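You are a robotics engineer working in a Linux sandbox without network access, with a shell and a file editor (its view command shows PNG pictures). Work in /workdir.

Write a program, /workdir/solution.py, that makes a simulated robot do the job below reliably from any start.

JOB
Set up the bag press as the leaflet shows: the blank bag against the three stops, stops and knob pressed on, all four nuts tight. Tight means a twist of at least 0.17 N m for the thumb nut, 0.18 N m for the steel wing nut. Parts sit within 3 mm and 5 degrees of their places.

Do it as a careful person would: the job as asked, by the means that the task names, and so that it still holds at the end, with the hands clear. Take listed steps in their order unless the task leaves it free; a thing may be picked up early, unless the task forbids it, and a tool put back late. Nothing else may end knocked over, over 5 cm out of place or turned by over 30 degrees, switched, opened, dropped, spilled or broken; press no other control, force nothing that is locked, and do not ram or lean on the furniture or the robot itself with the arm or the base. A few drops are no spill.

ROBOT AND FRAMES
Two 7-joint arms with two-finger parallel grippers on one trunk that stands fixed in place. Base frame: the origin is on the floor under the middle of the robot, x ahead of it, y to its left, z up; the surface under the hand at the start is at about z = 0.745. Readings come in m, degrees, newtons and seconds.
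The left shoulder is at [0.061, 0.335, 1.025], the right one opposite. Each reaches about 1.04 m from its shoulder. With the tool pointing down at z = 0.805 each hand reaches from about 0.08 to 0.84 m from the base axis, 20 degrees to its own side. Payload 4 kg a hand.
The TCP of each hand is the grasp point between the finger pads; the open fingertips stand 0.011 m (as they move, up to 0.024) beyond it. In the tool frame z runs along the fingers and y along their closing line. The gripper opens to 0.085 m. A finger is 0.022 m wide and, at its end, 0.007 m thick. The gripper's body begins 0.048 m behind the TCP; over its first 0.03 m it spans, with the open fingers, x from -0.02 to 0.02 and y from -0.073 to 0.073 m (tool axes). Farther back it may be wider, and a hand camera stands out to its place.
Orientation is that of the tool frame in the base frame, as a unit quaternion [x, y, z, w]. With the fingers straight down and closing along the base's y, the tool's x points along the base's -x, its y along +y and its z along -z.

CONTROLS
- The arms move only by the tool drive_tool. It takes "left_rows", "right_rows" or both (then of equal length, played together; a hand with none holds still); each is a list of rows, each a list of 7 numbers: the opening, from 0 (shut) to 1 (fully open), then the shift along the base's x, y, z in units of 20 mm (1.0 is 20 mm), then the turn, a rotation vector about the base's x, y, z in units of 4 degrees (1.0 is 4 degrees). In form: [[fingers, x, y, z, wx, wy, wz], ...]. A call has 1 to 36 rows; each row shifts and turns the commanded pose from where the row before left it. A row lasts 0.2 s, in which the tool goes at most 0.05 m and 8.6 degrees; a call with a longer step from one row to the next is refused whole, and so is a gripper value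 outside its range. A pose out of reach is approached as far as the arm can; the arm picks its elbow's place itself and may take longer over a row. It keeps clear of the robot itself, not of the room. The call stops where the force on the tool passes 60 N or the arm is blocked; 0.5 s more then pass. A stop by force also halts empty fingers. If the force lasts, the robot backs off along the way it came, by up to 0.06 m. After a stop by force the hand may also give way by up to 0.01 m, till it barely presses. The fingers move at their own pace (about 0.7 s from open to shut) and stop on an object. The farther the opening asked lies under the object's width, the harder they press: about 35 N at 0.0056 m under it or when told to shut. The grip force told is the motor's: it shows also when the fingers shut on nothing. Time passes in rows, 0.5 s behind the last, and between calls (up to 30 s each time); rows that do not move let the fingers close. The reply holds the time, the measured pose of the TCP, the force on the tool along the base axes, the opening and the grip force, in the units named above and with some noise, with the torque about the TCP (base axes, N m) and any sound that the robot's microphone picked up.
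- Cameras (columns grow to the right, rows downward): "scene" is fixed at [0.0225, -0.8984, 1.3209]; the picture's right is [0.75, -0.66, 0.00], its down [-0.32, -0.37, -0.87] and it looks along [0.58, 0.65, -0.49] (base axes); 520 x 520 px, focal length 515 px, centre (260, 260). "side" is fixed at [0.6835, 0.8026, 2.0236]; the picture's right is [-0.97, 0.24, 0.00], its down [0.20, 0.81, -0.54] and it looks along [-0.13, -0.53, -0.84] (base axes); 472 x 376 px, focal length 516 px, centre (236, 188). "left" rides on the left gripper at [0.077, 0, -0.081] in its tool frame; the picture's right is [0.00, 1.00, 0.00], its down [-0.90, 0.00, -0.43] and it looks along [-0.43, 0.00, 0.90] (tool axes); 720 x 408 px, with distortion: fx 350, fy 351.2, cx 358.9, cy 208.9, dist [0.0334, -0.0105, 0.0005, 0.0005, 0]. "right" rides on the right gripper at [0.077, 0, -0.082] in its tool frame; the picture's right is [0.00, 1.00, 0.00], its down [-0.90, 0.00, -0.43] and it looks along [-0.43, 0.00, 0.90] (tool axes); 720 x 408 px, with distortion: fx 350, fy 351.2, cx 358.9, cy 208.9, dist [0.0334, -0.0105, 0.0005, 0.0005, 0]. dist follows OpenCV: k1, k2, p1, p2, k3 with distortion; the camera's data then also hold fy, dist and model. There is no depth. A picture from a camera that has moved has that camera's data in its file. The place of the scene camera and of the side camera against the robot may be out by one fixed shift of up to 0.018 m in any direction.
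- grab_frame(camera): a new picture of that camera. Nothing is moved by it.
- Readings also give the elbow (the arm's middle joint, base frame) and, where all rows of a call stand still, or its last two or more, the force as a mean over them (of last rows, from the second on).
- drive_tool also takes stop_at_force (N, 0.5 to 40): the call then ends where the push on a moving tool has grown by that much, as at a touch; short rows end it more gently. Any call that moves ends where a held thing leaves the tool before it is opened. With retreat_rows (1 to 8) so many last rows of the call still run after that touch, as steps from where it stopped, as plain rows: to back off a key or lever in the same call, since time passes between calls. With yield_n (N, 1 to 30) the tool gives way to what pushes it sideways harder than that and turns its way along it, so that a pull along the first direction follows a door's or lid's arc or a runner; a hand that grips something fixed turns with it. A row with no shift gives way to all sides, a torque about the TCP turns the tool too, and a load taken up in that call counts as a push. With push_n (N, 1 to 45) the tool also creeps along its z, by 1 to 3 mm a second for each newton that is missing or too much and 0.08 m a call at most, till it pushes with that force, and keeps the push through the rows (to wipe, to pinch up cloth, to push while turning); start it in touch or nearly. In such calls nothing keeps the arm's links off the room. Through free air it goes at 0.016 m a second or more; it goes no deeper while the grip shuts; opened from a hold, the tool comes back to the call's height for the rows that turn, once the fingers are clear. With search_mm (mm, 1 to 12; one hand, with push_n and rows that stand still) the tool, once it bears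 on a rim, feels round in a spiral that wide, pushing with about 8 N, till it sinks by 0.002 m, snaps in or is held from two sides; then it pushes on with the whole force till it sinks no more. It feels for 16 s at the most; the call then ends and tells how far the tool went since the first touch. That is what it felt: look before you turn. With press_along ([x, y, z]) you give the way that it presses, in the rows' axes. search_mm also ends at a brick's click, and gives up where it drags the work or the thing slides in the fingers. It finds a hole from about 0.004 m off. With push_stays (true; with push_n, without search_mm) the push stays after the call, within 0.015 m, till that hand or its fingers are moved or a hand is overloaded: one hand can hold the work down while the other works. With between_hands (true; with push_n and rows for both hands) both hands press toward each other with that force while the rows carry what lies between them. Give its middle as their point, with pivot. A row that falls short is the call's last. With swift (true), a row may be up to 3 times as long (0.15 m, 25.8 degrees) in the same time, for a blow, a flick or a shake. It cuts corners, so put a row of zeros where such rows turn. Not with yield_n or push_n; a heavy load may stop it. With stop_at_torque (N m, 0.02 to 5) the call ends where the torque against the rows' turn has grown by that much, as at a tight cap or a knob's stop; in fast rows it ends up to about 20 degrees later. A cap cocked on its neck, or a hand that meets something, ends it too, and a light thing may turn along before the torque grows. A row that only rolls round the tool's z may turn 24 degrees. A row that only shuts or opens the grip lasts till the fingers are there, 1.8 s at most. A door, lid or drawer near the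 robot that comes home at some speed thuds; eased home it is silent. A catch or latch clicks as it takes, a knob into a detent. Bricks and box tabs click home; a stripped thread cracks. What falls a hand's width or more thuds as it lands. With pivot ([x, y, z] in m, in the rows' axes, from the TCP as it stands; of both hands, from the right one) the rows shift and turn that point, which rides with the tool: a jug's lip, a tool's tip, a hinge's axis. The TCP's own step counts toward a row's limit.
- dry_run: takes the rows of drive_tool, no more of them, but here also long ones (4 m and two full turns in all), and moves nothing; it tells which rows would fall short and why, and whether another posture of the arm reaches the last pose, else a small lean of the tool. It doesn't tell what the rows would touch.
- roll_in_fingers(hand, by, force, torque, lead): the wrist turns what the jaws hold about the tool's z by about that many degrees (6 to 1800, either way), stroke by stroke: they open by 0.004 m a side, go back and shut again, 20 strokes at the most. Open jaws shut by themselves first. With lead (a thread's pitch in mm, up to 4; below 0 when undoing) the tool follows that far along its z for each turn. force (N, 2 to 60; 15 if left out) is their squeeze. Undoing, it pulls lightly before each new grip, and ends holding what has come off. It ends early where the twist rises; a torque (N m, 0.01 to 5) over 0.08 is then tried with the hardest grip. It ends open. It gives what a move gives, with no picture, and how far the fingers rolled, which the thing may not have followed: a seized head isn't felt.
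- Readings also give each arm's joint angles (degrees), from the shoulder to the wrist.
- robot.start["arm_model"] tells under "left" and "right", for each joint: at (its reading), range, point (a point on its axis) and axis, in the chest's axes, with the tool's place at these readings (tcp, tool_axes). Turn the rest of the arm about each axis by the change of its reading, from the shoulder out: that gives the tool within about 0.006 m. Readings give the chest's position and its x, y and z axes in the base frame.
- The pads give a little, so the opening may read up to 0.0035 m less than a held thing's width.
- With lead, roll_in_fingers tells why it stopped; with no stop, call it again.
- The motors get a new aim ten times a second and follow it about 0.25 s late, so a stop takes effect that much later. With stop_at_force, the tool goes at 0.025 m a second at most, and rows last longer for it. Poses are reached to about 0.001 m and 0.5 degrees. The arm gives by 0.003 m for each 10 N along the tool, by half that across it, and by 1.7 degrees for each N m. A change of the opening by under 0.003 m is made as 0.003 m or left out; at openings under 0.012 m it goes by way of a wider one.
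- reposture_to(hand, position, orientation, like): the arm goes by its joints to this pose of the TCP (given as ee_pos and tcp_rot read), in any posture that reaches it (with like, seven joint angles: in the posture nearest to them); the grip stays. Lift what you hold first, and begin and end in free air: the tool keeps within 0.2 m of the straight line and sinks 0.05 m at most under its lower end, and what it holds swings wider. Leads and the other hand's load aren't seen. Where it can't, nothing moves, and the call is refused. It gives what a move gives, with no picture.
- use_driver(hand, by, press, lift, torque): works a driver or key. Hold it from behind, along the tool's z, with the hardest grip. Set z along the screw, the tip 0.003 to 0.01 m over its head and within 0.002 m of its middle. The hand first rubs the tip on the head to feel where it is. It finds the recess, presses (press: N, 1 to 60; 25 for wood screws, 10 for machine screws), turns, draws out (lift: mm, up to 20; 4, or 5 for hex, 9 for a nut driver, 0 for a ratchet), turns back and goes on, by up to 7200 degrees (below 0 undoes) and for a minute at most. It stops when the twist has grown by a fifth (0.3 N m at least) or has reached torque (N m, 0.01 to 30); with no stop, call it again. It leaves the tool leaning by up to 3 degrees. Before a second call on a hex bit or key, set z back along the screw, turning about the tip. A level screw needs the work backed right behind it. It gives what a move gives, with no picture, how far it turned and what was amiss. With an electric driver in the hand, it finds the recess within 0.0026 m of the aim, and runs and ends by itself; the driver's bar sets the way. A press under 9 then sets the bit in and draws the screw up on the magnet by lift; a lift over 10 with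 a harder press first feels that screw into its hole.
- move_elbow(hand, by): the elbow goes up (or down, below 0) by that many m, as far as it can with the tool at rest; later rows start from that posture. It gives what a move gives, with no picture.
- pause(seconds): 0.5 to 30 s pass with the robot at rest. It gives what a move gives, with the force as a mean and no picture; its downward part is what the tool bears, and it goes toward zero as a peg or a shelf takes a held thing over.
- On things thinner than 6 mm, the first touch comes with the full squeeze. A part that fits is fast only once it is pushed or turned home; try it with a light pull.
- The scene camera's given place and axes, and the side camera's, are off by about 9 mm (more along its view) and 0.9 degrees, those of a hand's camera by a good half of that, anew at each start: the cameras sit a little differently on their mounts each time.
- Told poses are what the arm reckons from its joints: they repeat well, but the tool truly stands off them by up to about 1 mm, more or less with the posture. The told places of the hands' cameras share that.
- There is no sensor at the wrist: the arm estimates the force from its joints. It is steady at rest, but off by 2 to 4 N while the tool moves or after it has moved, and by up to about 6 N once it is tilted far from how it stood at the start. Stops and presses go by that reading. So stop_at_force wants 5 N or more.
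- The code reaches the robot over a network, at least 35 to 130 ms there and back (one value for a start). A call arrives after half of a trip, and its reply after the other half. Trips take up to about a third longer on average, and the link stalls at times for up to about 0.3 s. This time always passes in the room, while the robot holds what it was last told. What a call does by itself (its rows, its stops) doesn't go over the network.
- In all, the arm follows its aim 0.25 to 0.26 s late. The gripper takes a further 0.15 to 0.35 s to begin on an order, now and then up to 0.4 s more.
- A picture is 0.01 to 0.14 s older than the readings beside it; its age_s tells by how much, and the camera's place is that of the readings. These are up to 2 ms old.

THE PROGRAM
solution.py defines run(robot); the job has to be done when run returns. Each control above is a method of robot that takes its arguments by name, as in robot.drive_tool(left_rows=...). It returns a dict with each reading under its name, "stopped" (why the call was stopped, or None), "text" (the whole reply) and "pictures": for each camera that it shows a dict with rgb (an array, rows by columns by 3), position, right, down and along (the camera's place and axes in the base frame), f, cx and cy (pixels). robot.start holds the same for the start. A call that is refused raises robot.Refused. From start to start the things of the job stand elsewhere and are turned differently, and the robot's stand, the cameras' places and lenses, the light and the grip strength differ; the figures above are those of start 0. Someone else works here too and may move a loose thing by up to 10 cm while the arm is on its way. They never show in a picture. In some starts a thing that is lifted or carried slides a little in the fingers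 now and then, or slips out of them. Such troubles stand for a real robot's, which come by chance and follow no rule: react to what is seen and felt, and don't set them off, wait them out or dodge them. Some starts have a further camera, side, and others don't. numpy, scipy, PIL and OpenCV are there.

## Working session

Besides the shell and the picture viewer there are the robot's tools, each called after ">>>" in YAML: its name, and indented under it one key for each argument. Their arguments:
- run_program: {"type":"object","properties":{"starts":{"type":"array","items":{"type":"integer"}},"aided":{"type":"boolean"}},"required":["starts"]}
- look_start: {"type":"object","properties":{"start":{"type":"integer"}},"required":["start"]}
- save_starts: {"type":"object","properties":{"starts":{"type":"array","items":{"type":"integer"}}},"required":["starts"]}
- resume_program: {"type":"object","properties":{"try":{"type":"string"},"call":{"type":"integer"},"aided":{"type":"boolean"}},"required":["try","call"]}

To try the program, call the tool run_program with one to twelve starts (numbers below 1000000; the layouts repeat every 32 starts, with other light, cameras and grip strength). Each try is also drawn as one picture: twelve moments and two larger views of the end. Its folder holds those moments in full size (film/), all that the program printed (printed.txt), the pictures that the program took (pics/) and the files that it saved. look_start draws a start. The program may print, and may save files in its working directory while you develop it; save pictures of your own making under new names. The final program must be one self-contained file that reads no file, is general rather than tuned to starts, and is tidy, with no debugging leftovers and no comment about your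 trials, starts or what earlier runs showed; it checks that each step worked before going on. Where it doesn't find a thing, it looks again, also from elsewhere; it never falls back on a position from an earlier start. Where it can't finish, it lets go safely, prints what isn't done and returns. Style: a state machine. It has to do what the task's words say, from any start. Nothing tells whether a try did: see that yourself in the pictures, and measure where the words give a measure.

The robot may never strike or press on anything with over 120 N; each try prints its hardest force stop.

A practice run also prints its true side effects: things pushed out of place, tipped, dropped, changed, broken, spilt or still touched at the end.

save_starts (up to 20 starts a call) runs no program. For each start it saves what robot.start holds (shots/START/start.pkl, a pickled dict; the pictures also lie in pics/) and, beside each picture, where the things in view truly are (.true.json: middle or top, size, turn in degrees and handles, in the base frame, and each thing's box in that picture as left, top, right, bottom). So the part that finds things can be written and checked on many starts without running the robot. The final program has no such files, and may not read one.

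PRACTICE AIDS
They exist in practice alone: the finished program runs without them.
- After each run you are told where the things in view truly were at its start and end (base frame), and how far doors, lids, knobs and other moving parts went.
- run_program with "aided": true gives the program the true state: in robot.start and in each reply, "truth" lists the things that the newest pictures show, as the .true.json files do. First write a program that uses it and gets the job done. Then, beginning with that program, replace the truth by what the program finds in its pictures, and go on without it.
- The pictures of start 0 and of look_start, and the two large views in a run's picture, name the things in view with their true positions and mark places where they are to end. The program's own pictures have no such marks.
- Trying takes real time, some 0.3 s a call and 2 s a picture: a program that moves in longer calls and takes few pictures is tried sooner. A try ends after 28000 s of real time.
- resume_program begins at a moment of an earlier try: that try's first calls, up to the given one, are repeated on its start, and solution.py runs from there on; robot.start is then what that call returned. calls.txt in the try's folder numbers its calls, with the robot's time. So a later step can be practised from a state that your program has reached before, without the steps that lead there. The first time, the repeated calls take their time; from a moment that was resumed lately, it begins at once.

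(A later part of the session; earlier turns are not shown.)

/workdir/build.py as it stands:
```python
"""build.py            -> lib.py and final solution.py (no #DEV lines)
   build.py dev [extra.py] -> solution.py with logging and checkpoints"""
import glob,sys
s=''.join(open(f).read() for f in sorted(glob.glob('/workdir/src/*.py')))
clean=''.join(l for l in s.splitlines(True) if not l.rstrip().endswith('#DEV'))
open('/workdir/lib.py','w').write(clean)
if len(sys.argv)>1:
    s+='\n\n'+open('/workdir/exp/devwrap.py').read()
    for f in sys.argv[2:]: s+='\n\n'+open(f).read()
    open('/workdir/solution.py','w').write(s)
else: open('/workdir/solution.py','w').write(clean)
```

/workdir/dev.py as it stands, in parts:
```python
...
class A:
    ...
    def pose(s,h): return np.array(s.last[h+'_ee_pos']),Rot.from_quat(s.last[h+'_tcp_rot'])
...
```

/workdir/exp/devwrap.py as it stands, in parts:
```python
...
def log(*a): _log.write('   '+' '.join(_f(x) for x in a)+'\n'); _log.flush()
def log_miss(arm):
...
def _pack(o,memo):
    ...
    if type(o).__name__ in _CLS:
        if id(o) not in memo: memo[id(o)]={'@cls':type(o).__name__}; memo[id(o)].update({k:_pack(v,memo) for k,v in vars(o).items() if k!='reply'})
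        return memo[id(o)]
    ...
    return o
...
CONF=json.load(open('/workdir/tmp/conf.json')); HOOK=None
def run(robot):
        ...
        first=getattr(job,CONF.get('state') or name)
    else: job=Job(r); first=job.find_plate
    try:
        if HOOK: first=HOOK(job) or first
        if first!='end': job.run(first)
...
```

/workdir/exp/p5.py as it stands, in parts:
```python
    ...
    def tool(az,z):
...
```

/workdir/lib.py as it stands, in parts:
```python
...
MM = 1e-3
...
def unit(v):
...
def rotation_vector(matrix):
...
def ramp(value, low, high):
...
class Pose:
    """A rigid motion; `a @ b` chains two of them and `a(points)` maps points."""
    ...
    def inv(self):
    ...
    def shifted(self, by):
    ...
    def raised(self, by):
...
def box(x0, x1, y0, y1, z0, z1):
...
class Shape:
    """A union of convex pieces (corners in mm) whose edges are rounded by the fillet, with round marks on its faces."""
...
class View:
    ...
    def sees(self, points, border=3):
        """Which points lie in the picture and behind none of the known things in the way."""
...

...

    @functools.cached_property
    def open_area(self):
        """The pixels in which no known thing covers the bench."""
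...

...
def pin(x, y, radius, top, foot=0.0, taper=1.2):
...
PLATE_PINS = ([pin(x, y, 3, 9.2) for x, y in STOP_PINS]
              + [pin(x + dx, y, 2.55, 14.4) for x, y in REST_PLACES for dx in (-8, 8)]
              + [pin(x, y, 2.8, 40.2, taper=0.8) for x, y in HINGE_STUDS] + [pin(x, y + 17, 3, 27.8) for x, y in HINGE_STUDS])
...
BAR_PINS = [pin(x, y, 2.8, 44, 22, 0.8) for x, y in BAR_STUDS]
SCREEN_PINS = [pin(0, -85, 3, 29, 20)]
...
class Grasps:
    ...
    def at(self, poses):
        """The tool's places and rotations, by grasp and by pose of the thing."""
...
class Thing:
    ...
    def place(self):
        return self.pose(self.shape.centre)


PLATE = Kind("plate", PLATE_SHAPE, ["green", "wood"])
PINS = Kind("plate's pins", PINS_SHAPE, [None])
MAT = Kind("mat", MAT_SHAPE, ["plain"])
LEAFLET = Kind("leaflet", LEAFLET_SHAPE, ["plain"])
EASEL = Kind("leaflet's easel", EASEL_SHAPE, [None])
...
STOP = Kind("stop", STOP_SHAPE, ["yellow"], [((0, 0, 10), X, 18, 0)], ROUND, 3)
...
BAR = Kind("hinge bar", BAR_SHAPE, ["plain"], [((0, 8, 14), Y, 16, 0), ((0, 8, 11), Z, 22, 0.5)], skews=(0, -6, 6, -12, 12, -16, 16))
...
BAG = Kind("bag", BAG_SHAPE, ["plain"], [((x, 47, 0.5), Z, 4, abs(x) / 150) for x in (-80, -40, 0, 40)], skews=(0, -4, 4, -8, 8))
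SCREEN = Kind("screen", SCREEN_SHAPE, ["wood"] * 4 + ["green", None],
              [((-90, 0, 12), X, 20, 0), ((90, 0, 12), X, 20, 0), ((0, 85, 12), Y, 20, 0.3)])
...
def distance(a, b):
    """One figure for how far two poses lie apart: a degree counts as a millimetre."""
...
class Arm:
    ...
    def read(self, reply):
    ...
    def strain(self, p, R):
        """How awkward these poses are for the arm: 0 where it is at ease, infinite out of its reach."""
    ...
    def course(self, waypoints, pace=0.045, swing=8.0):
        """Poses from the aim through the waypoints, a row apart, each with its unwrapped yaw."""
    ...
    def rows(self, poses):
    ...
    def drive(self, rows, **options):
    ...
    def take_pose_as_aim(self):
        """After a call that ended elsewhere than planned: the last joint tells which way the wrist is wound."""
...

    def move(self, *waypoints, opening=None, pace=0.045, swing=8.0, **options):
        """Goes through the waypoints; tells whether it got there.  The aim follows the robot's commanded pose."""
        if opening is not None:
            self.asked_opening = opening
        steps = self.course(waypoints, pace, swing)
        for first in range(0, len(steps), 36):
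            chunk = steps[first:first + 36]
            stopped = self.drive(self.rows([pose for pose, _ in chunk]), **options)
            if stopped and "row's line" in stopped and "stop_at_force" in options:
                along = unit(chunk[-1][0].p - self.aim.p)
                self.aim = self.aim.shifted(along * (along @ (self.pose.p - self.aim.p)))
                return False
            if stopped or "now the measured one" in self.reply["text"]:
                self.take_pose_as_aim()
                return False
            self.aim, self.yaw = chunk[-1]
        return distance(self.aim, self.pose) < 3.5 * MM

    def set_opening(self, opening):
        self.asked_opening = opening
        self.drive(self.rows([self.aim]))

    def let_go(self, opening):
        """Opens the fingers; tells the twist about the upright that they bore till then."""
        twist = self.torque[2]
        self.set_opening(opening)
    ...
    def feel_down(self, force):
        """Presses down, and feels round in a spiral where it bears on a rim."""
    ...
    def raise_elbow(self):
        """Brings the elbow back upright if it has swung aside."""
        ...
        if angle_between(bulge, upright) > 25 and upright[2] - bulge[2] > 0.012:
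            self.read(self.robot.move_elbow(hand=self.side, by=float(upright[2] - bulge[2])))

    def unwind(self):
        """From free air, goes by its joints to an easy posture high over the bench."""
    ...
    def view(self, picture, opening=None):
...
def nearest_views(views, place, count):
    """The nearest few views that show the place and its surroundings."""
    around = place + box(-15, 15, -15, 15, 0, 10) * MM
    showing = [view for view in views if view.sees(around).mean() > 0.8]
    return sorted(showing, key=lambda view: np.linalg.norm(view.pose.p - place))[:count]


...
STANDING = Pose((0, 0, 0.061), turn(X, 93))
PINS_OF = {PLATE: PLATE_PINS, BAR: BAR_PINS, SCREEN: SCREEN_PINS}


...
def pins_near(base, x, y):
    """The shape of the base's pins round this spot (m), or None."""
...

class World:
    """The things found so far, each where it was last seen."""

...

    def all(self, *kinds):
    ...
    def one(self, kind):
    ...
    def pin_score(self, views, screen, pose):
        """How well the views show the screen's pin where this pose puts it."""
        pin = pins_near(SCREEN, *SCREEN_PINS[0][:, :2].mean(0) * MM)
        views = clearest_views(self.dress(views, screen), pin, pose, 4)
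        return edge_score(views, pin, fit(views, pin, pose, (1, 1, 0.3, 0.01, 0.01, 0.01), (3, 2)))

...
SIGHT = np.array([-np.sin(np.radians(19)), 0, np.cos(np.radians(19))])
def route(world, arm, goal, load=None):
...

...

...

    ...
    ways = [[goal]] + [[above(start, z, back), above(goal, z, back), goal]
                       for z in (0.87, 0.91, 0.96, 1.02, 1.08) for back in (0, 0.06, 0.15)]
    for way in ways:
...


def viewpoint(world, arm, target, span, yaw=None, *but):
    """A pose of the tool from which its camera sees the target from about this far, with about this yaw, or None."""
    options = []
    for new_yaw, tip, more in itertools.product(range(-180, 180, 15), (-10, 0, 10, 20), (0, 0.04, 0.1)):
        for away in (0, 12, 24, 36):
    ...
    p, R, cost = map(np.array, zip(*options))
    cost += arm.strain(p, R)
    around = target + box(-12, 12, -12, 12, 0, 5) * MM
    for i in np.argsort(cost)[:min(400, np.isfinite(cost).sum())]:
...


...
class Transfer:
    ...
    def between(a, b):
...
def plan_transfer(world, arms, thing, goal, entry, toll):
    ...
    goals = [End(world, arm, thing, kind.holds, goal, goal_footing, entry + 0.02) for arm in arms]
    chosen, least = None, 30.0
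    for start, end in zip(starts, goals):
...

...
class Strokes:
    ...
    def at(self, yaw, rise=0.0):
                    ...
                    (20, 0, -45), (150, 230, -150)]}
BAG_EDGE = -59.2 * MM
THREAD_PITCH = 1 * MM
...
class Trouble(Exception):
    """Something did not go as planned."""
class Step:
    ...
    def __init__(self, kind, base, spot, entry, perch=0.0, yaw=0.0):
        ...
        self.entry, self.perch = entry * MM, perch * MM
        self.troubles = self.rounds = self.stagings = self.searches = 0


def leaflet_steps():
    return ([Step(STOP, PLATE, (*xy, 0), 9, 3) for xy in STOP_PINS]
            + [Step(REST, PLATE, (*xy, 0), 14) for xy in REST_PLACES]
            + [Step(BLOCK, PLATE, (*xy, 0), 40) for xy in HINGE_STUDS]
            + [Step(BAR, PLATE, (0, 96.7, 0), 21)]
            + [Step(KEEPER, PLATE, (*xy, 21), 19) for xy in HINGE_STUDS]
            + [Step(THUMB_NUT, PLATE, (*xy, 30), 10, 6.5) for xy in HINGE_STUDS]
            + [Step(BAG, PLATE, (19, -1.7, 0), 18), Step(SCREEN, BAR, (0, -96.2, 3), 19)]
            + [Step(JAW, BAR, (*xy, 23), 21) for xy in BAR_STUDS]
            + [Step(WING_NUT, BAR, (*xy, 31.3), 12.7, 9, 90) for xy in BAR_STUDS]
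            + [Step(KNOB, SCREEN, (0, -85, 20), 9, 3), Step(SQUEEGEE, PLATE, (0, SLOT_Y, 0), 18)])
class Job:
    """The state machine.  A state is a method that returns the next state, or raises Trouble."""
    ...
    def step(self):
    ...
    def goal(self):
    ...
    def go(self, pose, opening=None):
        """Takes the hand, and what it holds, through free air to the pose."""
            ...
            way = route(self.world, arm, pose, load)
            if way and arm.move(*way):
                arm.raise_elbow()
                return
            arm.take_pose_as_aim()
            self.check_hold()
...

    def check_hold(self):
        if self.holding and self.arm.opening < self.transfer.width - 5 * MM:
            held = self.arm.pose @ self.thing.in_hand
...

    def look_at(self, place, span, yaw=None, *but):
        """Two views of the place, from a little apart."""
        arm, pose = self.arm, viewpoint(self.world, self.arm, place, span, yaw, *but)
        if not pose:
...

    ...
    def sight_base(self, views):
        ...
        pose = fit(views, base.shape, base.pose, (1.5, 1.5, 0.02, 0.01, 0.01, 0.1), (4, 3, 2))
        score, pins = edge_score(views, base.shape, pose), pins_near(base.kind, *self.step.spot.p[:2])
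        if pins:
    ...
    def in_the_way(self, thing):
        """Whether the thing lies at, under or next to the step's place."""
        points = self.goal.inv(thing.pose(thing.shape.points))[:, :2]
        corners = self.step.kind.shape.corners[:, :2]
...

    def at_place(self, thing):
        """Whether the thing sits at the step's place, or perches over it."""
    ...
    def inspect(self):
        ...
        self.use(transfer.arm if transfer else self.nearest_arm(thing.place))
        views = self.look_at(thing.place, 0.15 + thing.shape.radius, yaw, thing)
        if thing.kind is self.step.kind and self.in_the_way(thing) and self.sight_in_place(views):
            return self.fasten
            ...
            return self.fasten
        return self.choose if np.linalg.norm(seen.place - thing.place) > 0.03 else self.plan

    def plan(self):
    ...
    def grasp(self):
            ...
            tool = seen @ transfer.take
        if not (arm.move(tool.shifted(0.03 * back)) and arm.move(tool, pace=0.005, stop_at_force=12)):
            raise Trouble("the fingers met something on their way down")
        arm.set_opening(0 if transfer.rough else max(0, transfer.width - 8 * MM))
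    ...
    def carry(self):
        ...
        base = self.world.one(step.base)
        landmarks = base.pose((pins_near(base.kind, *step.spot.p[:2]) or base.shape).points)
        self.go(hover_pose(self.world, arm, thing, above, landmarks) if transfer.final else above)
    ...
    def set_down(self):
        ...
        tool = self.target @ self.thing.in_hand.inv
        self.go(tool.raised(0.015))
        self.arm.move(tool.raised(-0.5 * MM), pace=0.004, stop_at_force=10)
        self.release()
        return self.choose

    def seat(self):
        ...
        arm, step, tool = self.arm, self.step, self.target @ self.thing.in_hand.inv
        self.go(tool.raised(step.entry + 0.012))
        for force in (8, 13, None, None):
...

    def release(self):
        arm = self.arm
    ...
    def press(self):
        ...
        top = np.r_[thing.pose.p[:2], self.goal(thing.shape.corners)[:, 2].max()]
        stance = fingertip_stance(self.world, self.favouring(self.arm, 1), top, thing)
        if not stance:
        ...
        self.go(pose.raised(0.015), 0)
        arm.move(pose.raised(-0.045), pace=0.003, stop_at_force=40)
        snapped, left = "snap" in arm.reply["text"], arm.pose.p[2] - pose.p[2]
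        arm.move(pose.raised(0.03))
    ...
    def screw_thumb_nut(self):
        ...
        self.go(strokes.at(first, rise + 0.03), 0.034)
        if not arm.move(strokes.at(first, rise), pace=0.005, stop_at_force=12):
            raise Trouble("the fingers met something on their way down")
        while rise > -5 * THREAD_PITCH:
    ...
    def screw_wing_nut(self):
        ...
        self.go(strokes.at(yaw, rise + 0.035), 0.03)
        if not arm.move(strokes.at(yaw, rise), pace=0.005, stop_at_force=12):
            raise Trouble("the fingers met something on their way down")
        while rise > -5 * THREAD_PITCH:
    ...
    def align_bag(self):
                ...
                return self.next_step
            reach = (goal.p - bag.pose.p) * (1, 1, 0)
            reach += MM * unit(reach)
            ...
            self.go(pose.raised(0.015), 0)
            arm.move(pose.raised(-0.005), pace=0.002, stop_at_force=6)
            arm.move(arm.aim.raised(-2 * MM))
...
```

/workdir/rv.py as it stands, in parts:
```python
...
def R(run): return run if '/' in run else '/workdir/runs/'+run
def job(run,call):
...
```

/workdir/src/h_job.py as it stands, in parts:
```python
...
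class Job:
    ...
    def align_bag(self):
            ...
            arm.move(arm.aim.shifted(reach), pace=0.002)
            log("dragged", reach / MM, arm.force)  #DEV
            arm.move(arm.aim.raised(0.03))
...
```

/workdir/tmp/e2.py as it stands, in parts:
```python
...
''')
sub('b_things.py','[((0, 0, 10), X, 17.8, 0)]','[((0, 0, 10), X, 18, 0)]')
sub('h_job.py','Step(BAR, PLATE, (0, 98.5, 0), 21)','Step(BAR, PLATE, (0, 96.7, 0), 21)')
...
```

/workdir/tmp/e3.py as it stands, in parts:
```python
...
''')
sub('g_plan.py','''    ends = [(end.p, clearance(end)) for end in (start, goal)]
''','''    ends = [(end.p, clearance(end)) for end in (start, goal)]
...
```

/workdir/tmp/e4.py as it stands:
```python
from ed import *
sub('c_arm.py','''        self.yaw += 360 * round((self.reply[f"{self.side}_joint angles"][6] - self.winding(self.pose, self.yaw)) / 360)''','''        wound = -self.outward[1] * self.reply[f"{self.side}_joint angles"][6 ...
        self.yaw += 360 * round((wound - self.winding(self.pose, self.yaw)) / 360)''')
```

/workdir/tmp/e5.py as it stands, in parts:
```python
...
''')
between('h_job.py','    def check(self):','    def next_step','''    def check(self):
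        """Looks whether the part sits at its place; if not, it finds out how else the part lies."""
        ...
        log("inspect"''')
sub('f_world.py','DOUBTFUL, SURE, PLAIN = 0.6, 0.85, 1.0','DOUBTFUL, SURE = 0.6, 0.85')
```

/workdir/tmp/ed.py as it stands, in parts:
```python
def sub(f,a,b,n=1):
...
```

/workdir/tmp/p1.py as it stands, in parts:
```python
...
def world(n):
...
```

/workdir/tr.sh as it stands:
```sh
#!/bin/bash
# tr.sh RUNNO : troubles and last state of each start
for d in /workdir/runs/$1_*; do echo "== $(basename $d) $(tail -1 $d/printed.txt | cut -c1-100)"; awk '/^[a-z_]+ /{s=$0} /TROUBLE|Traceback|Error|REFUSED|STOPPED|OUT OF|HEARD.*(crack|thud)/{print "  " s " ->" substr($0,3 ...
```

```bash
cd /workdir/tmp; cat > e1.py <<'EOF'
from ed import *
between('c_arm.py','    def move(self, *waypoints','    def set_opening','''    def move(self, *waypoints, opening=None, pace=0.045, swing=8.0, **options):
        """Goes through the waypoints; tells whether nothing stopped it.  The aim follows the robot's commanded pose."""
        if opening is not None:
            self.asked_opening = opening
        steps = self.course(waypoints, pace, swing)
        for first in range(0, len(steps), 36):
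            poses = [pose for pose, _ in steps[first:first + 36]]
            stopped = self.drive(self.rows(poses), **options)
            if stopped and "row's line" in stopped and "stop_at_force" in options:
                along = unit(poses[-1].p - ([self.aim] + poses)[-2].p)
                self.aim = poses[-1].shifted(along * (along @ (self.pose.p - poses[-1].p)))
                return False
            if stopped or "now the measured one" in self.reply["text"]:
                self.take_pose_as_aim()
                return False
            self.aim, self.yaw = steps[first + len(poses) - 1]
        log_miss(self)  #DEV
        return True

    def trim(self):
        """In free air, takes up half of what the aim and the measured pose have drifted apart."""
        half_turn = Rotation.from_rotvec(rotation_vector(self.pose.R @ self.aim.R.T) / 2, degrees=True).as_matrix()
        self.aim = Pose((self.aim.p + self.pose.p) / 2, half_turn @ self.aim.R)

''')
sub('c_arm.py','''by=float(upright[2] - bulge[2])))
''','''by=float(upright[2] - bulge[2])))
            self.take_pose_as_aim()
''')
sub('h_job.py','''            if way and arm.move(*way):
                arm.raise_elbow()
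                return
''','''            if way and arm.move(*way, pace=0.028 if load else 0.045) and distance(arm.aim, arm.pose) < 6 * MM:
                arm.trim()
                arm.raise_elbow()
                return
''')
sub('h_job.py','''    def check_hold(self):
''','''    def descend(self, above, below, force, pace):
        """Goes straight down from one pose to the other; tells whether it met nothing on the way."""
        return self.arm.move(above, below, pace=pace, stop_at_force=force)

    def check_hold(self):
''')
sub('h_job.py','def look_at(self, place, span, yaw=None, *but):','def look_at(self, place, span, yaw=None, *but, along=Z):')
sub('h_job.py','viewpoint(self.world, self.arm, place, span, yaw, *but)','viewpoint(self.world, self.arm, place, span, yaw, *but, along=along)')
sub('g_plan.py','''def viewpoint(world, arm, target, span, yaw=None, *but):
    """A pose of the tool from which its camera sees the target from about this far, with about this yaw, or None."""''',
'''def viewpoint(world, arm, target, span, yaw=None, *but, along=Z):
    """A pose of the tool from which its camera sees the target, or None: about this far off, with this yaw, along this line."""''')
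sub('g_plan.py','(-10, 0, 10, 20), (0, 0.04, 0.1)','(-20, -10, 0, 10, 20), (0, 0.04, 0.1)')
sub('g_plan.py','''    cost += arm.strain(p, R)
    around''','''    cost += arm.strain(p, R) + 5 * ramp(np.abs(R @ SIGHT @ along), 0.6, 0.25)
    around''')
sub('h_job.py','''        views = self.look_at(thing.place, 0.15 + thing.shape.radius, yaw, thing)
        if thing.kind is self.step.kind and''','''        views = self.look_at(thing.place, 0.15 + thing.shape.radius, yaw, thing, along=thing.telling_line)
        if thing.kind is self.step.kind and''')
sub('h_job.py','''        return self.choose if np.linalg.norm(seen.place - thing.place) > 0.03 else self.plan
''','''        as_thought = np.linalg.norm(seen.place - thing.place) < 0.03 and abs(seen.telling_line @ thing.telling_line) > 0.8
        return self.plan if as_thought else self.choose
''')
sub('b_things.py','''        return self.pose(self.shape.centre)
''','''        return self.pose(self.shape.centre)

    @property
    def telling_line(self):
        """The line of sight that shows how it lies: the two ends of a stop differ only by a hole."""
        return self.pose.R[:, 2] if self.kind is STOP else Z
''')
sub('g_plan.py','chosen, least = None, 30.0','chosen, least = None, 21 + 3 * toll')
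sub('g_plan.py','for z in (0.87, 0.91, 0.96, 1.02, 1.08)','for z in (0.84, 0.87, 0.91, 0.96, 1.02, 1.08)')
sub('e_find.py','''    around = place + box(-15, 15, -15, 15, 0, 10) * MM
    showing = [view for view in views if view.sees(around).mean() > 0.8]
''','''    around = place + box(-15, 15, -15, 15, 0, 10) * MM
    showing = ([view for view in views if view.sees(around).mean() > 0.8]
               or [view for view in views if view.sees((around + place) / 2).mean() > 0.6])
''')
sub('h_job.py','''        if not (arm.move(tool.shifted(0.03 * back)) and arm.move(tool, pace=0.005, stop_at_force=12)):
''','''        if not (arm.move(tool.shifted(0.03 * back)) and arm.move(tool, pace=0.005, stop_at_force=12)):
''')
between('h_job.py','        self.go(tool.raised(step.entry + 0.012))','    def release','''        above = tool.raised(step.entry + 0.01)
        self.go(above)
        self.check_hold()
        arm.move(above)
        for attempt in range(5):
            height = arm.pose.p[2] - tool.p[2]
            if attempt == 0 or height > step.entry + 3 * MM:
                arm.move(tool.raised(-0.006), pace=0.0025, stop_at_force=7)
            else:
                arm.feel_down(12)
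            log("seat", (arm.pose.p - tool.p) / MM, rotation_vector(arm.pose.R @ tool.R.T), arm.force, (arm.reply["stopped"] or "")[:50])  #DEV
            self.check_hold()
            if arm.pose.p[2] - tool.p[2] < step.perch + 1.5 * MM:
                self.release()
                return self.fasten
        raise Trouble("it does not go down")

''')
sub('h_job.py','''        self.go(tool.raised(0.015))
        self.arm.move(tool.raised(-0.5 * MM), pace=0.004, stop_at_force=10)
''','''        self.go(tool.raised(0.015))
        self.check_hold()
        self.arm.move(tool.raised(-0.5 * MM), pace=0.004, stop_at_force=10)
''')
sub('h_job.py','''        arm.move(pose.raised(-0.045), pace=0.003, stop_at_force=40)
''','''        self.descend(pose.raised(0.014), pose.raised(-0.045), 40, 0.003)
''')
sub('h_job.py','''        if not arm.move(strokes.at(first, rise), pace=0.005, stop_at_force=12):
''','''        if not self.descend(strokes.at(first, rise + 0.028), strokes.at(first, rise), 12, 0.005):
''')
sub('h_job.py','''        if not arm.move(strokes.at(yaw, rise), pace=0.005, stop_at_force=12):
''','''        if not self.descend(strokes.at(yaw, rise + 0.033), strokes.at(yaw, rise), 12, 0.005):
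''')
between('h_job.py','            reach = (goal.p - bag.pose.p) * (1, 1, 0)','            stance = fingertip','''            reach = (goal.p - bag.pose.p) * (1, 1, 0) + goal.R @ (-4 * MM, -4 * MM, 0)
''')
between('h_job.py','            arm.move(pose.raised(-0.005), pace=0.002, stop_at_force=6)','            log("dragged"','''            arm.move(pose.raised(-3.5 * MM), pace=0.004)
            log("touch", (arm.pose.p - pose.p) / MM, arm.force)  #DEV
            arm.move(arm.aim.shifted(reach), pace=0.002)
''')
# landmarks
between('f_world.py','@functools.cache\ndef pins_near','class World','')
sub('f_world.py','''        pin = pins_near(SCREEN, *SCREEN_PINS[0][:, :2].mean(0) * MM)
''','''        pin = Shape(SCREEN_PINS, step=0.7)
''')
sub('f_world.py','PINS_OF = {PLATE: PLATE_PINS, BAR: BAR_PINS, SCREEN: SCREEN_PINS}\n','')
sub('h_job.py','BAG_EDGE = ','PINS_OF = {PLATE: PLATE_PINS, BAR: BAR_PINS, SCREEN: SCREEN_PINS}\nBAG_EDGE = ')
sub('h_job.py','''        self.troubles = self.rounds = self.stagings = self.searches = 0
''','''        self.troubles = self.rounds = self.stagings = self.searches = 0

    def covers(self, points, margin):
        """Which of these points of the base lie under the part in its place, or within the margin round it."""
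        points, corners = self.spot.inv(points)[..., :2], self.kind.shape.corners[:, :2]
        return ((points > corners.min(0) - margin) & (points < corners.max(0) + margin)).all(-1)

    @functools.cached_property
    def pins(self):
        """The shape of the base's pins at the part's place, or None."""
        pins = [pin for pin in PINS_OF[self.base] if self.covers(pin.mean(0) * MM, 0.018)]
        return Shape(pins, step=0.7) if pins and self.kind is not BAG else None
''')
sub('h_job.py','pins_near(base.kind, *self.step.spot.p[:2])','self.step.pins')
sub('h_job.py','(pins_near(base.kind, *step.spot.p[:2]) or base.shape)','(step.pins or base.shape)')
between('h_job.py','        points = self.goal.inv(thing.pose(thing.shape.points))[:, :2]','    def at_place','''        return self.step.covers((self.world.one(self.step.base).pose.inv @ thing.pose)(thing.shape.points), 8 * MM).any()

''')
EOF
python3 e1.py && cd .. && python3 - <<'EOF'
s=open('exp/devwrap.py').read()
s=s.replace("for k,v in vars(o).items() if k!='reply'}","for k,v in vars(o).items() if k not in('reply','pins')}")
s=s.replace("    else: job=Job(r); first=job.find_plate\n","    else: job=Job(r); first=job.find_plate\n    if CONF.get('only'): job.steps=[s for s in job.steps if s.kind.name in CONF['only']]\n")
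open('exp/devwrap.py','w').write(s)
EOF
python3 build.py; ./py - <<'EOF'
from lib import *
for s in leaflet_steps(): print(s.kind.name, s.pins and len(s.pins.pieces))
EOF
grep -n pins_near src/*.py tmp/*.py rv.py | head
```

```text
stop 1
stop 1
stop 1
rest 2
rest 2
hinge block 2
hinge block 2
hinge bar 2
keeper 2
keeper 2
thumb nut 2
thumb nut 2
bag None
screen 2
jaw 1
jaw 1
wing nut 1
wing nut 1
knob 1
squeegee None
tmp/c2.py:12:        sh=pins_near(x,y); c=P((x*MM,y*MM,.01))
tmp/e1.py:122:between('f_world.py','@functools.cache\ndef pins_near','class World','')
tmp/e1.py:123:sub('f_world.py','''        pin = pins_near(SCREEN, *SCREEN_PINS[0][:, :2].mean(0) * MM)
tmp/e1.py:142:sub('h_job.py','pins_near(base.kind, *self.step.spot.p[:2])','self.step.pins')
tmp/e1.py:143:sub('h_job.py','(pins_near(base.kind, *step.spot.p[:2]) or base.shape)','(step.pins or base.shape)')
tmp/e3.py:40:between('h_job.py','''        pins = pins_near(base.kind, *self.step.spot.p[:2])
tmp/e3.py:41:        if pins:''','''        return pose @ self.step.spot''','''        pins = pins_near(base.kind, *self.step.spot.p[:2])
tmp/h6.py:10:            pins=pins_near(PLATE,*sp.p[:2])
```

```bash
cd /workdir; echo '{"real":2400,"troubles":5,"only":["rest","hinge block","hinge bar","screen","jaw","wing nut","knob","squeegee"]}' > tmp/conf.json; python3 build.py dev
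```

```text
(no output)
```

>>> run_program:
  starts: [132,149,133,129,128,151]

```text
start 132: the program ran to its end; ended at 511 s after 254 calls; force stops 0; side effects: press screen is still touched; picture: runs/029_start132/film.png
truly, at the start (base frame, m): screen rest middle [0.662, -0.426, 0.765], turned 3.0 degrees; screen rest middle [0.26, -0.208, 0.765], turned 101.0 degrees; hinge block middle [0.578, -0.267, 0.764], turned -112.0 degrees; hinge block middle [0.51, -0.357, 0.764], turned -90.0 degrees; hinge bar middle [0.704, 0.254, 0.776], turned 78.0 degrees; hinge keeper middle [0.573, -0.532, 0.758], turned 25.0 degrees; hinge keeper middle [0.5, -0.441, 0.758], turned -48.0 degrees; flat paper bag middle [0.604, 0.24, 0.815], turned -90.0 degrees; small printing screen middle [0.363, 0.268, 0.768], turned -99.0 degrees; clamp jaw middle [0.429, -0.432, 0.759], turned -90.0 degrees; clamp jaw middle [0.429, -0.494, 0.759], turned -90.0 degrees; small squeegee middle [0.597, -0.39, 0.789], turned -90.0 degrees; register stop middle [0.308, -0.278, 0.763], turned 39.0 degrees; register stop middle [0.31, -0.357, 0.763], turned -90.0 degrees; register stop middle [0.241, -0.404, 0.754], turned 87.0 degrees; thumb nut middle [0.352, -0.309, 0.762], turned -34.0 degrees
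truly, at the end (base frame, m): screen rest middle [0.351, -0.163, 0.783], turned -90.0 degrees; screen rest middle [0.351, 0.002, 0.783], turned -90.0 degrees; hinge block middle [0.565, 0.038, 0.782], turned -90.0 degrees; hinge block middle [0.565, -0.198, 0.782], turned -90.0 degrees; hinge bar middle [0.539, -0.081, 0.794], turned -90.0 degrees; hinge keeper middle [0.573, -0.532, 0.758], turned 25.0 degrees; hinge keeper middle [0.5, -0.441, 0.758], turned -48.0 degrees; small printing screen middle [0.443, -0.081, 0.827], turned -90.0 degrees; clamp jaw middle [0.429, -0.432, 0.759], turned -90.0 degrees; clamp jaw middle [0.429, -0.494, 0.759], turned -90.0 degrees; small squeegee middle [0.597, -0.39, 0.789], turned -90.0 degrees; register stop middle [0.308, -0.278, 0.763], turned 39.0 degrees; register stop middle [0.31, -0.357, 0.763], turned -90.0 degrees; register stop middle [0.241, -0.404, 0.754], turned 87.0 degrees; thumb nut middle [0.352, -0.309, 0.762], turned -34.0 degrees; thumb nut middle [0.367, -0.353, 0.762], turned -90.0 degrees
rest: it does not go down
rest: the plate is not where it was seen
rest: it does not sit at its place
rest: the plate is not where it was seen
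left 7 t 511 real 649 calls 254

start 149: the program ran to its end; ended at 468 s after 255 calls; force stops 0; side effects: press screen is still touched; picture: runs/029_start149/film.png
truly, at the start (base frame, m): screen rest middle [0.385, -0.6, 0.765], turned -120.0 degrees; screen rest middle [0.457, -0.432, 0.765], turned -8.0 degrees; hinge block middle [0.56, -0.345, 0.764], turned -90.0 degrees; hinge block middle [0.503, -0.343, 0.764], turned -5.0 degrees; hinge bar middle [0.573, 0.278, 0.776], turned 90.0 degrees; hinge keeper middle [0.612, -0.588, 0.758], turned 63.0 degrees; hinge keeper middle [0.651, -0.531, 0.758], turned -85.0 degrees; flat paper bag middle [0.654, 0.19, 0.815], turned -90.0 degrees; small printing screen middle [0.414, 0.214, 0.768], turned -107.0 degrees; clamp jaw middle [0.479, -0.482, 0.759], turned -90.0 degrees; clamp jaw middle [0.479, -0.544, 0.759], turned -90.0 degrees; small squeegee middle [0.729, -0.465, 0.787], turned 31.0 degrees; register stop middle [0.339, -0.341, 0.763], turned 107.0 degrees; register stop middle [0.34, -0.394, 0.763], turned -154.0 degrees; register stop middle [0.323, -0.458, 0.763], turned 113.0 degrees; thumb nut middle [0.378, -0.325, 0.762], turned -96.0 degrees
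truly, at the end (base frame, m): screen rest middle [0.4, -0.213, 0.783], turned -90.0 degrees; screen rest middle [0.4, -0.047, 0.783], turned -90.0 degrees; hinge block middle [0.615, -0.012, 0.782], turned -90.0 degrees; hinge block middle [0.615, -0.249, 0.782], turned -89.0 degrees; hinge bar middle [0.589, -0.13, 0.794], turned -90.0 degrees; hinge keeper middle [0.612, -0.588, 0.758], turned 63.0 degrees; hinge keeper middle [0.651, -0.531, 0.758], turned -85.0 degrees; flat paper bag middle [0.654, 0.19, 0.815], turned -90.0 degrees; small printing screen middle [0.496, -0.126, 0.827], turned -90.0 degrees; clamp jaw middle [0.479, -0.482, 0.759], turned -90.0 degrees; clamp jaw middle [0.479, -0.544, 0.759], turned -90.0 degrees; small squeegee middle [0.729, -0.465, 0.787], turned 31.0 degrees; register stop middle [0.339, -0.341, 0.763], turned 107.0 degrees; register stop middle [0.34, -0.394, 0.763], turned -154.0 degrees; register stop middle [0.323, -0.458, 0.763], turned 113.0 degrees; thumb nut middle [0.378, -0.325, 0.762], turned -96.0 degrees
screen: the hinge bar is not where it was seen
screen: the hinge bar is not where it was seen
screen: the hinge bar is not where it was seen
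screen: the hinge bar is not where it was seen
left 7 t 468 real 595 calls 255

start 133: the program ran to its end; ended at 455 s after 263 calls; force stops 0; side effects: none; picture: runs/029_start133/film.png
truly, at the start (base frame, m): screen rest middle [0.67, -0.286, 0.765], turned 33.0 degrees; screen rest middle [0.756, -0.418, 0.765], turned 72.0 degrees; hinge block middle [0.584, -0.549, 0.764], turned 161.0 degrees; hinge block middle [0.61, -0.357, 0.764], turned -90.0 degrees; hinge bar middle [0.638, 0.232, 0.776], turned -90.0 degrees; hinge keeper middle [0.68, -0.537, 0.758], turned 43.0 degrees; hinge keeper middle [0.47, -0.49, 0.758], turned 1.0 degrees; flat paper bag middle [0.704, 0.24, 0.815], turned -90.0 degrees; small printing screen middle [0.447, 0.316, 0.768], turned 90.0 degrees; clamp jaw middle [0.529, -0.432, 0.759], turned -90.0 degrees; clamp jaw middle [0.529, -0.494, 0.759], turned -90.0 degrees; small squeegee middle [0.697, -0.39, 0.789], turned -90.0 degrees; register stop middle [0.379, -0.291, 0.763], turned -22.0 degrees; register stop middle [0.379, -0.376, 0.763], turned -124.0 degrees; register stop middle [0.395, -0.415, 0.763], turned 171.0 degrees; thumb nut middle [0.443, -0.31, 0.762], turned -43.0 degrees
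truly, at the end (base frame, m): screen rest middle [0.45, 0.004, 0.783], turned -90.0 degrees; screen rest middle [0.45, -0.163, 0.783], turned -90.0 degrees; hinge block middle [0.665, 0.039, 0.782], turned -90.0 degrees; hinge block middle [0.666, -0.198, 0.782], turned -87.0 degrees; hinge bar middle [0.639, -0.082, 0.794], turned -90.0 degrees; hinge keeper middle [0.68, -0.537, 0.758], turned 43.0 degrees; hinge keeper middle [0.47, -0.49, 0.758], turned 1.0 degrees; flat paper bag middle [0.704, 0.24, 0.815], turned -90.0 degrees; small printing screen middle [0.545, -0.081, 0.789], turned -90.0 degrees; clamp jaw middle [0.644, -0.027, 0.795], turned -90.0 degrees; clamp jaw middle [0.539, -0.49, 0.759], turned -49.0 degrees; small squeegee middle [0.697, -0.39, 0.789], turned -90.0 degrees; register stop middle [0.379, -0.291, 0.763], turned -22.0 degrees; register stop middle [0.379, -0.376, 0.763], turned -124.0 degrees; register stop middle [0.395, -0.415, 0.763], turned 171.0 degrees; thumb nut middle [0.443, -0.31, 0.762], turned -43.0 degrees
hinge block: it has been moved
hinge block: it is not where it was seen
hinge block: it slipped out of the fingers
screen: the hinge bar is not where it was seen
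left 5 t 455 real 569 calls 263

start 129: the program ran to its end; ended at 941 s after 553 calls; force stops 0; side effects: none; picture: runs/029_start129/film.png
truly, at the start (base frame, m): screen rest middle [0.581, -0.224, 0.765], turned 52.0 degrees; screen rest middle [0.516, -0.297, 0.765], turned -156.0 degrees; hinge block middle [0.593, -0.342, 0.764], turned 168.0 degrees; hinge block middle [0.689, -0.479, 0.764], turned -59.0 degrees; hinge bar middle [0.638, 0.282, 0.776], turned -90.0 degrees; hinge keeper middle [0.363, -0.392, 0.758], turned 164.0 degrees; hinge keeper middle [0.604, -0.463, 0.758], turned -15.0 degrees; flat paper bag middle [0.704, 0.29, 0.815], turned -90.0 degrees; small printing screen middle [0.497, 0.367, 0.768], turned -80.0 degrees; clamp jaw middle [0.529, -0.382, 0.759], turned -90.0 degrees; clamp jaw middle [0.529, -0.444, 0.759], turned -90.0 degrees; small squeegee middle [0.697, -0.34, 0.789], turned -90.0 degrees; register stop middle [0.41, -0.28, 0.763], turned -33.0 degrees; register stop middle [0.4, -0.322, 0.763], turned 0.0 degrees; register stop middle [0.433, -0.339, 0.763], turned 166.0 degrees; thumb nut middle [0.511, -0.221, 0.762], turned -115.0 degrees
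truly, at the end (base frame, m): screen rest middle [0.45, 0.053, 0.783], turned -90.0 degrees; screen rest middle [0.45, -0.113, 0.783], turned -90.0 degrees; hinge block middle [0.665, 0.089, 0.782], turned -91.0 degrees; hinge block middle [0.665, -0.148, 0.782], turned -90.0 degrees; hinge bar middle [0.639, -0.03, 0.794], turned -90.0 degrees; hinge keeper middle [0.363, -0.392, 0.758], turned 164.0 degrees; hinge keeper middle [0.604, -0.463, 0.758], turned -15.0 degrees; flat paper bag middle [0.704, 0.29, 0.815], turned -90.0 degrees; small printing screen middle [0.546, -0.029, 0.789], turned -91.0 degrees; clamp jaw middle [0.643, 0.025, 0.795], turned -91.0 degrees; clamp jaw middle [0.642, -0.085, 0.795], turned -90.0 degrees; small squeegee middle [0.697, -0.34, 0.789], turned -90.0 degrees; register stop middle [0.41, -0.28, 0.763], turned -33.0 degrees; register stop middle [0.4, -0.322, 0.763], turned 0.0 degrees; register stop middle [0.433, -0.339, 0.763], turned 166.0 degrees; thumb nut middle [0.511, -0.221, 0.762], turned -115.0 degrees
wing nut: the fingers did not shut on it
wing nut: it is not where it was seen
Not done: wing nut, knob, squeegee
left 3 t 941 real 1139 calls 553

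start 128: the program ran to its end; ended at 1109 s after 635 calls; force stops 0; side effects: none; picture: runs/029_start128/film.png
truly, at the start (base frame, m): screen rest middle [0.611, -0.254, 0.765], turned 60.0 degrees; screen rest middle [0.49, -0.466, 0.765], turned -176.0 degrees; hinge block middle [0.827, -0.33, 0.764], turned 106.0 degrees; hinge block middle [0.693, -0.301, 0.764], turned 83.0 degrees; hinge bar middle [0.688, 0.282, 0.776], turned -90.0 degrees; hinge keeper middle [0.814, -0.412, 0.758], turned 20.0 degrees; hinge keeper middle [0.66, -0.431, 0.758], turned -90.0 degrees; flat paper bag middle [0.754, 0.29, 0.815], turned -90.0 degrees; small printing screen middle [0.523, 0.371, 0.768], turned 98.0 degrees; clamp jaw middle [0.579, -0.382, 0.759], turned -90.0 degrees; clamp jaw middle [0.579, -0.444, 0.759], turned -90.0 degrees; small squeegee middle [0.729, -0.536, 0.759], turned -147.0 degrees; register stop middle [0.417, -0.273, 0.763], turned -64.0 degrees; register stop middle [0.42, -0.334, 0.763], turned 60.0 degrees; register stop middle [0.5, -0.412, 0.763], turned -141.0 degrees; thumb nut middle [0.517, -0.245, 0.762], turned -90.0 degrees
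truly, at the end (base frame, m): screen rest middle [0.5, 0.054, 0.783], turned -90.0 degrees; screen rest middle [0.5, -0.113, 0.783], turned -90.0 degrees; hinge block middle [0.715, -0.148, 0.782], turned -87.0 degrees; hinge block middle [0.715, 0.088, 0.782], turned -90.0 degrees; hinge bar middle [0.689, -0.032, 0.794], turned -90.0 degrees; hinge keeper middle [0.814, -0.412, 0.758], turned 20.0 degrees; hinge keeper middle [0.66, -0.431, 0.758], turned -90.0 degrees; flat paper bag middle [0.754, 0.29, 0.815], turned -90.0 degrees; small printing screen middle [0.595, -0.032, 0.789], turned -90.0 degrees; clamp jaw middle [0.693, 0.023, 0.795], turned -90.0 degrees; clamp jaw middle [0.692, -0.087, 0.795], turned -90.0 degrees; small squeegee middle [0.729, -0.536, 0.759], turned -147.0 degrees; register stop middle [0.417, -0.273, 0.763], turned -64.0 degrees; register stop middle [0.42, -0.334, 0.763], turned 60.0 degrees; register stop middle [0.5, -0.412, 0.763], turned -141.0 degrees; thumb nut middle [0.517, -0.245, 0.762], turned -90.0 degrees
screen: the hinge bar is not where it was seen
screen: the hinge bar is not where it was seen
Not done: wing nut, knob, squeegee
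left 3 t 1109 real 1327 calls 635

start 151: the program ran to its end; ended at 237 s after 125 calls; force stops 0; side effects: none; picture: runs/029_start151/film.png
truly, at the start (base frame, m): screen rest middle [0.829, -0.552, 0.765], turned 175.0 degrees; screen rest middle [0.774, -0.332, 0.765], turned -148.0 degrees; hinge block middle [0.638, -0.388, 0.764], turned 53.0 degrees; hinge block middle [0.899, -0.428, 0.764], turned 127.0 degrees; hinge bar middle [0.738, 0.182, 0.776], turned -90.0 degrees; hinge keeper middle [0.758, -0.442, 0.758], turned -176.0 degrees; hinge keeper middle [0.744, -0.562, 0.758], turned 36.0 degrees; flat paper bag middle [0.804, 0.19, 0.815], turned -90.0 degrees; small printing screen middle [0.595, 0.182, 0.768], turned -90.0 degrees; clamp jaw middle [0.629, -0.482, 0.759], turned -90.0 degrees; clamp jaw middle [0.629, -0.544, 0.759], turned -90.0 degrees; small squeegee middle [0.881, -0.484, 0.787], turned 173.0 degrees; register stop middle [0.487, -0.364, 0.763], turned -70.0 degrees; register stop middle [0.47, -0.433, 0.763], turned -15.0 degrees; register stop middle [0.471, -0.513, 0.763], turned 7.0 degrees; thumb nut middle [0.567, -0.345, 0.762], turned -90.0 degrees
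truly, at the end (base frame, m): screen rest middle [0.551, -0.213, 0.783], turned -90.0 degrees; screen rest middle [0.551, -0.047, 0.783], turned -90.0 degrees; hinge block middle [0.765, -0.012, 0.782], turned -90.0 degrees; hinge block middle [0.899, -0.428, 0.764], turned 127.0 degrees; hinge bar middle [0.738, 0.182, 0.776], turned -90.0 degrees; hinge keeper middle [0.758, -0.442, 0.758], turned -176.0 degrees; hinge keeper middle [0.744, -0.562, 0.758], turned 36.0 degrees; flat paper bag middle [0.804, 0.19, 0.815], turned -90.0 degrees; small printing screen middle [0.595, 0.182, 0.768], turned -90.0 degrees; clamp jaw middle [0.629, -0.482, 0.759], turned -90.0 degrees; clamp jaw middle [0.629, -0.544, 0.759], turned -90.0 degrees; small squeegee middle [0.881, -0.484, 0.787], turned 173.0 degrees; register stop middle [0.487, -0.364, 0.763], turned -70.0 degrees; register stop middle [0.47, -0.433, 0.763], turned -15.0 degrees; register stop middle [0.471, -0.513, 0.763], turned 7.0 degrees; thumb nut middle [0.567, -0.345, 0.762], turned -90.0 degrees
hinge block: no hand can take it to its place
hinge block: no hand can take it to its place
hinge block: no hand can take it to its place
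hinge block: no hand can take it to its place
left 9 t 237 real 326 calls 125
```

```bash
cd /workdir; ./tr.sh 029; python3 lg.py 029_start132 'inspect rest' 70
```

```text
== 029_start128 left 3 t 1109 real 1327 calls 635
  carry screen #213 t403 v39 left -> TROUBLE the hinge bar is not where it was seen
  carry screen #234 t445 v44 left -> TROUBLE the hinge bar is not where it was seen
  screw_wing_nut wing nut #333 t609 v70 right -> STOPPED stopped in row 1 (right hand): the held thing left the tool
  screw_wing_nut wing nut #333 t609 v70 right -> STOPPED stopped in row 4 (right hand): the held thing left the tool
  last: give_up wing nut #634 t1106 v100 left
== 029_start129 left 3 t 941 real 1139 calls 553
  screw_wing_nut wing nut #257 t455 v54 right -> STOPPED stopped in row 1 (right hand): the held thing left the tool
  screw_wing_nut wing nut #257 t455 v54 right -> STOPPED stopped in row 4 (right hand): the held thing left the tool
  grasp wing nut #329 t617 v56 right -> TROUBLE the fingers did not shut on it
  inspect wing nut #336 t631 v57 right -> TROUBLE it is not where it was seen
  last: give_up wing nut #552 t938 v82 right
== 029_start132 left 7 t 511 real 649 calls 254
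  seat rest #52 t141 v6 left -> TROUBLE it does not go down
  carry rest #75 t239 v8 right -> TROUBLE the plate is not where it was seen
  check rest #105 t306 v16 right -> TROUBLE it does not sit at its place
  carry rest #119 t326 v20 right -> TROUBLE the plate is not where it was seen
  carry screen #252 t506 v55 left -> TROUBLE the hinge bar is not where it was seen
  last: carry screen #252 t506 v55 left
== 029_start133 left 5 t 455 real 569 calls 263
  grasp hinge block #84 t177 v14 right -> TROUBLE it has been moved
  inspect hinge block #109 t214 v21 right -> TROUBLE it is not where it was seen
  grasp hinge block #125 t236 v23 right -> STOPPED stopped in row 4 (right hand): the held thing left the tool
  grasp hinge block #125 t236 v23 right -> TROUBLE it slipped out of the fingers
  carry screen #194 t337 v38 left -> TROUBLE the hinge bar is not where it was seen
  grasp jaw #257 t446 v54 right -> STOPPED stopped in row 4 (right hand): the held thing left the tool
  grasp jaw #257 t446 v54 right -> TROUBLE it slipped out of the fingers
  last: grasp jaw #257 t446 v54 right
== 029_start149 left 7 t 468 real 595 calls 255
  carry screen #169 t315 v34 left -> TROUBLE the hinge bar is not where it was seen
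  carry screen #190 t352 v39 left -> TROUBLE the hinge bar is not where it was seen
  carry screen #211 t388 v44 left -> TROUBLE the hinge bar is not where it was seen
  carry screen #232 t425 v49 left -> TROUBLE the hinge bar is not where it was seen
  carry screen #253 t464 v54 left -> TROUBLE the hinge bar is not where it was seen
  last: carry screen #253 t464 v54 left
== 029_start151 left 9 t 237 real 326 calls 125
  plan hinge block #105 t201 v20 right -> TROUBLE no hand can take it to its place
  plan hinge block #109 t208 v21 right -> TROUBLE no hand can take it to its place
  plan hinge block #117 t221 v22 right -> TROUBLE no hand can take it to its place
  plan hinge block #121 t229 v23 right -> TROUBLE no hand can take it to its place
  plan hinge block #125 t237 v24 right -> TROUBLE no hand can take it to its place
  last: plan hinge block #125 t237 v24 right
>inspect rest #38 t82 v1 right
inspect rest (rest [-0.897 0.209 0.804] [0.268 -0.206 0.754] 101.1 0 1.302)
>plan rest #44 t125 v2 left
transfer left final 0.06 w 32.0 pick [0.268 -0.206 0.782] -168.9 [0 0 0] put [0.335 0.002 0.8] -0.03 [0 0 0]
>grasp rest #44 t125 v2 left
pregrasp [-0.50 0.68 -0.00] [0 0 0.11] (160.5 212.1) 0.74
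gripped 0.03 0.03 [-0.96 0.19 -1.30]
>carry rest #50 t135 v3 left
held ([-0.23 -0.00 0.00] [0 -0.00 0]) ([-1.32 -0.01 1.56] [0.00 0.18 -0.00]) (0.66 0.73)
base [0.14 -0.46 0] 0.51
pins [2.8 -0.63 0] 0.24
>seat rest #52 t141 v6 left
seat [-0.52 -0.99 14.1] [0.11 -0.10 0.16] [0.1 0.6 -0.1] stopped in row 7 (left hand): the force on the too
TEXT (the left tool went since the first touch: [-0.00, 0.00, 0.0])
seat [-1.72 -0.39 14.0] [-0.45 -0.33 -1.21] [-1 0 9.4]
TEXT (the left tool went since the first touch: [-0.00, 0.0, 0.0])
seat [-2.5 -0.49 14.3] [-0.22 -0.10 -0.29] [0.4 -2.6 5.9]
TEXT (the left tool went since the first touch: [-0.00, 0.00, 0.0])
seat [-3.2 0.70 14.0] [-0.45 -0.22 -0.41] [0.1 -3.6 6.8]
TEXT (the left tool went since the first touch: [-0.00, -0.00, 0.0])
seat [-3.5 -0.09 14.0] [-0.34 -0.22 3.6] [1.2 1.3 5.3]
TROUBLE it does not go down
>recover rest #59 t213 v6 left
MISS [-2.1 1.1 -2.9] [0.00 -0.00 -1.03] [-0.4 1.7 -0.7]
>set_down rest #60 t214 v6 left
MISS [-1.57 0.56 -4.4] [0.07 -0.35 -1.02] [0.5 -1.5 0.8]
set down [-1.07 -0.03 -0.00] None
>inspect rest #64 t222 v6 left
inspect rest (rest [0.601 -0.441 1.338] [0.663 -0.435 0.754] 3.2 0 1.266)
>plan rest #69 t230 v7 right
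transfer right final 0.45 w 16.0 pick [0.663 -0.435 0.783] 3.2 [0 0 0] put [0.335 0.002 0.801] -90.0 [0 0 0]
>grasp rest #69 t230 v7 right
pregrasp [0.69 -0.11 -0.00] [-0.00 0 0.18] (155.5 190.3) 0.80
gripped 0.01 0.01 [-0.64 -0.08 0.22]
>carry rest #75 t239 v8 right
held ([0.22 -0.01 0.00] [0 -0.00 -0.00]) ([-0.96 -0.03 1.31] [0 -0.88 -0.00]) (0.66 0.80)
base [-0.54 0.31 0] 0.36
pins [2.9 3.0 0] 0.2
TROUBLE the plate is not where it was seen
>recover rest #77 t245 v11 right
>set_down rest #78 t247 v11 right
set down [0.44 0.50 0.19] None
>track_plate rest #82 t253 v11 right
plate [-12.3 0.76 -0.30] -0.00 (0.81 0.83 0.67 0.57 0.65 0.34)
>inspect rest #86 t257 v11 right
inspect rest (rest [-0.271 -0.091 -0.198] [0.468 -0.039 0.772] -0.055 0 1.283)
>plan rest #90 t262 v12 right
transfer right final 0.015 w 32.0 pick [0.468 -0.039 0.8] 89.9 [0 0 0] put [0.322 0.003 0.8] -0.039 [0 0 0]
>grasp rest #90 t262 v12 right
pregrasp [-0.09 0.32 -0.00] [0 0 0.26] (166.8 212.1) 0.77
gripped 0.03 0.03 [0.04 0.13 -0.40]
>carry rest #96 t271 v13 right
held ([-0.21 -0.01 0.00] [0 0.00 0]) ([-0.87 -0.03 0.77] [0.00 -0.07 -0.00]) (0.64 0.66)
base [0.02 -0.02 -0.00] 0.33
pins [-3.0 -2.9 -0.00] 0.08
>seat rest #98 t274 v16 right
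seat [0.34 0.09 13.8] [-0.22 -0.00 -0.30] [0.4 -0.1 2.5] stopped in row 7 (right hand): the force on the to
seat [-7.1 4.6 7.3] [-0.80 -0.23 -0.53] [1 1.7 1.8] stopped in row 2 (right hand): it sank and bears a
seat [-10.2 11.0 -0.10] [-0.45 0.22 0.38] [0.5 2.0 2.0] stopped in row 2 (right hand): it sank and bears a
>check rest #105 t306 v16 right
in place [-1.36 0.61 1.03] [-0.05 -0.86 -0.38] 0.19
TROUBLE it does not sit at its place
>recover rest #109 t308 v17 right
>inspect rest #109 t308 v17 right
```

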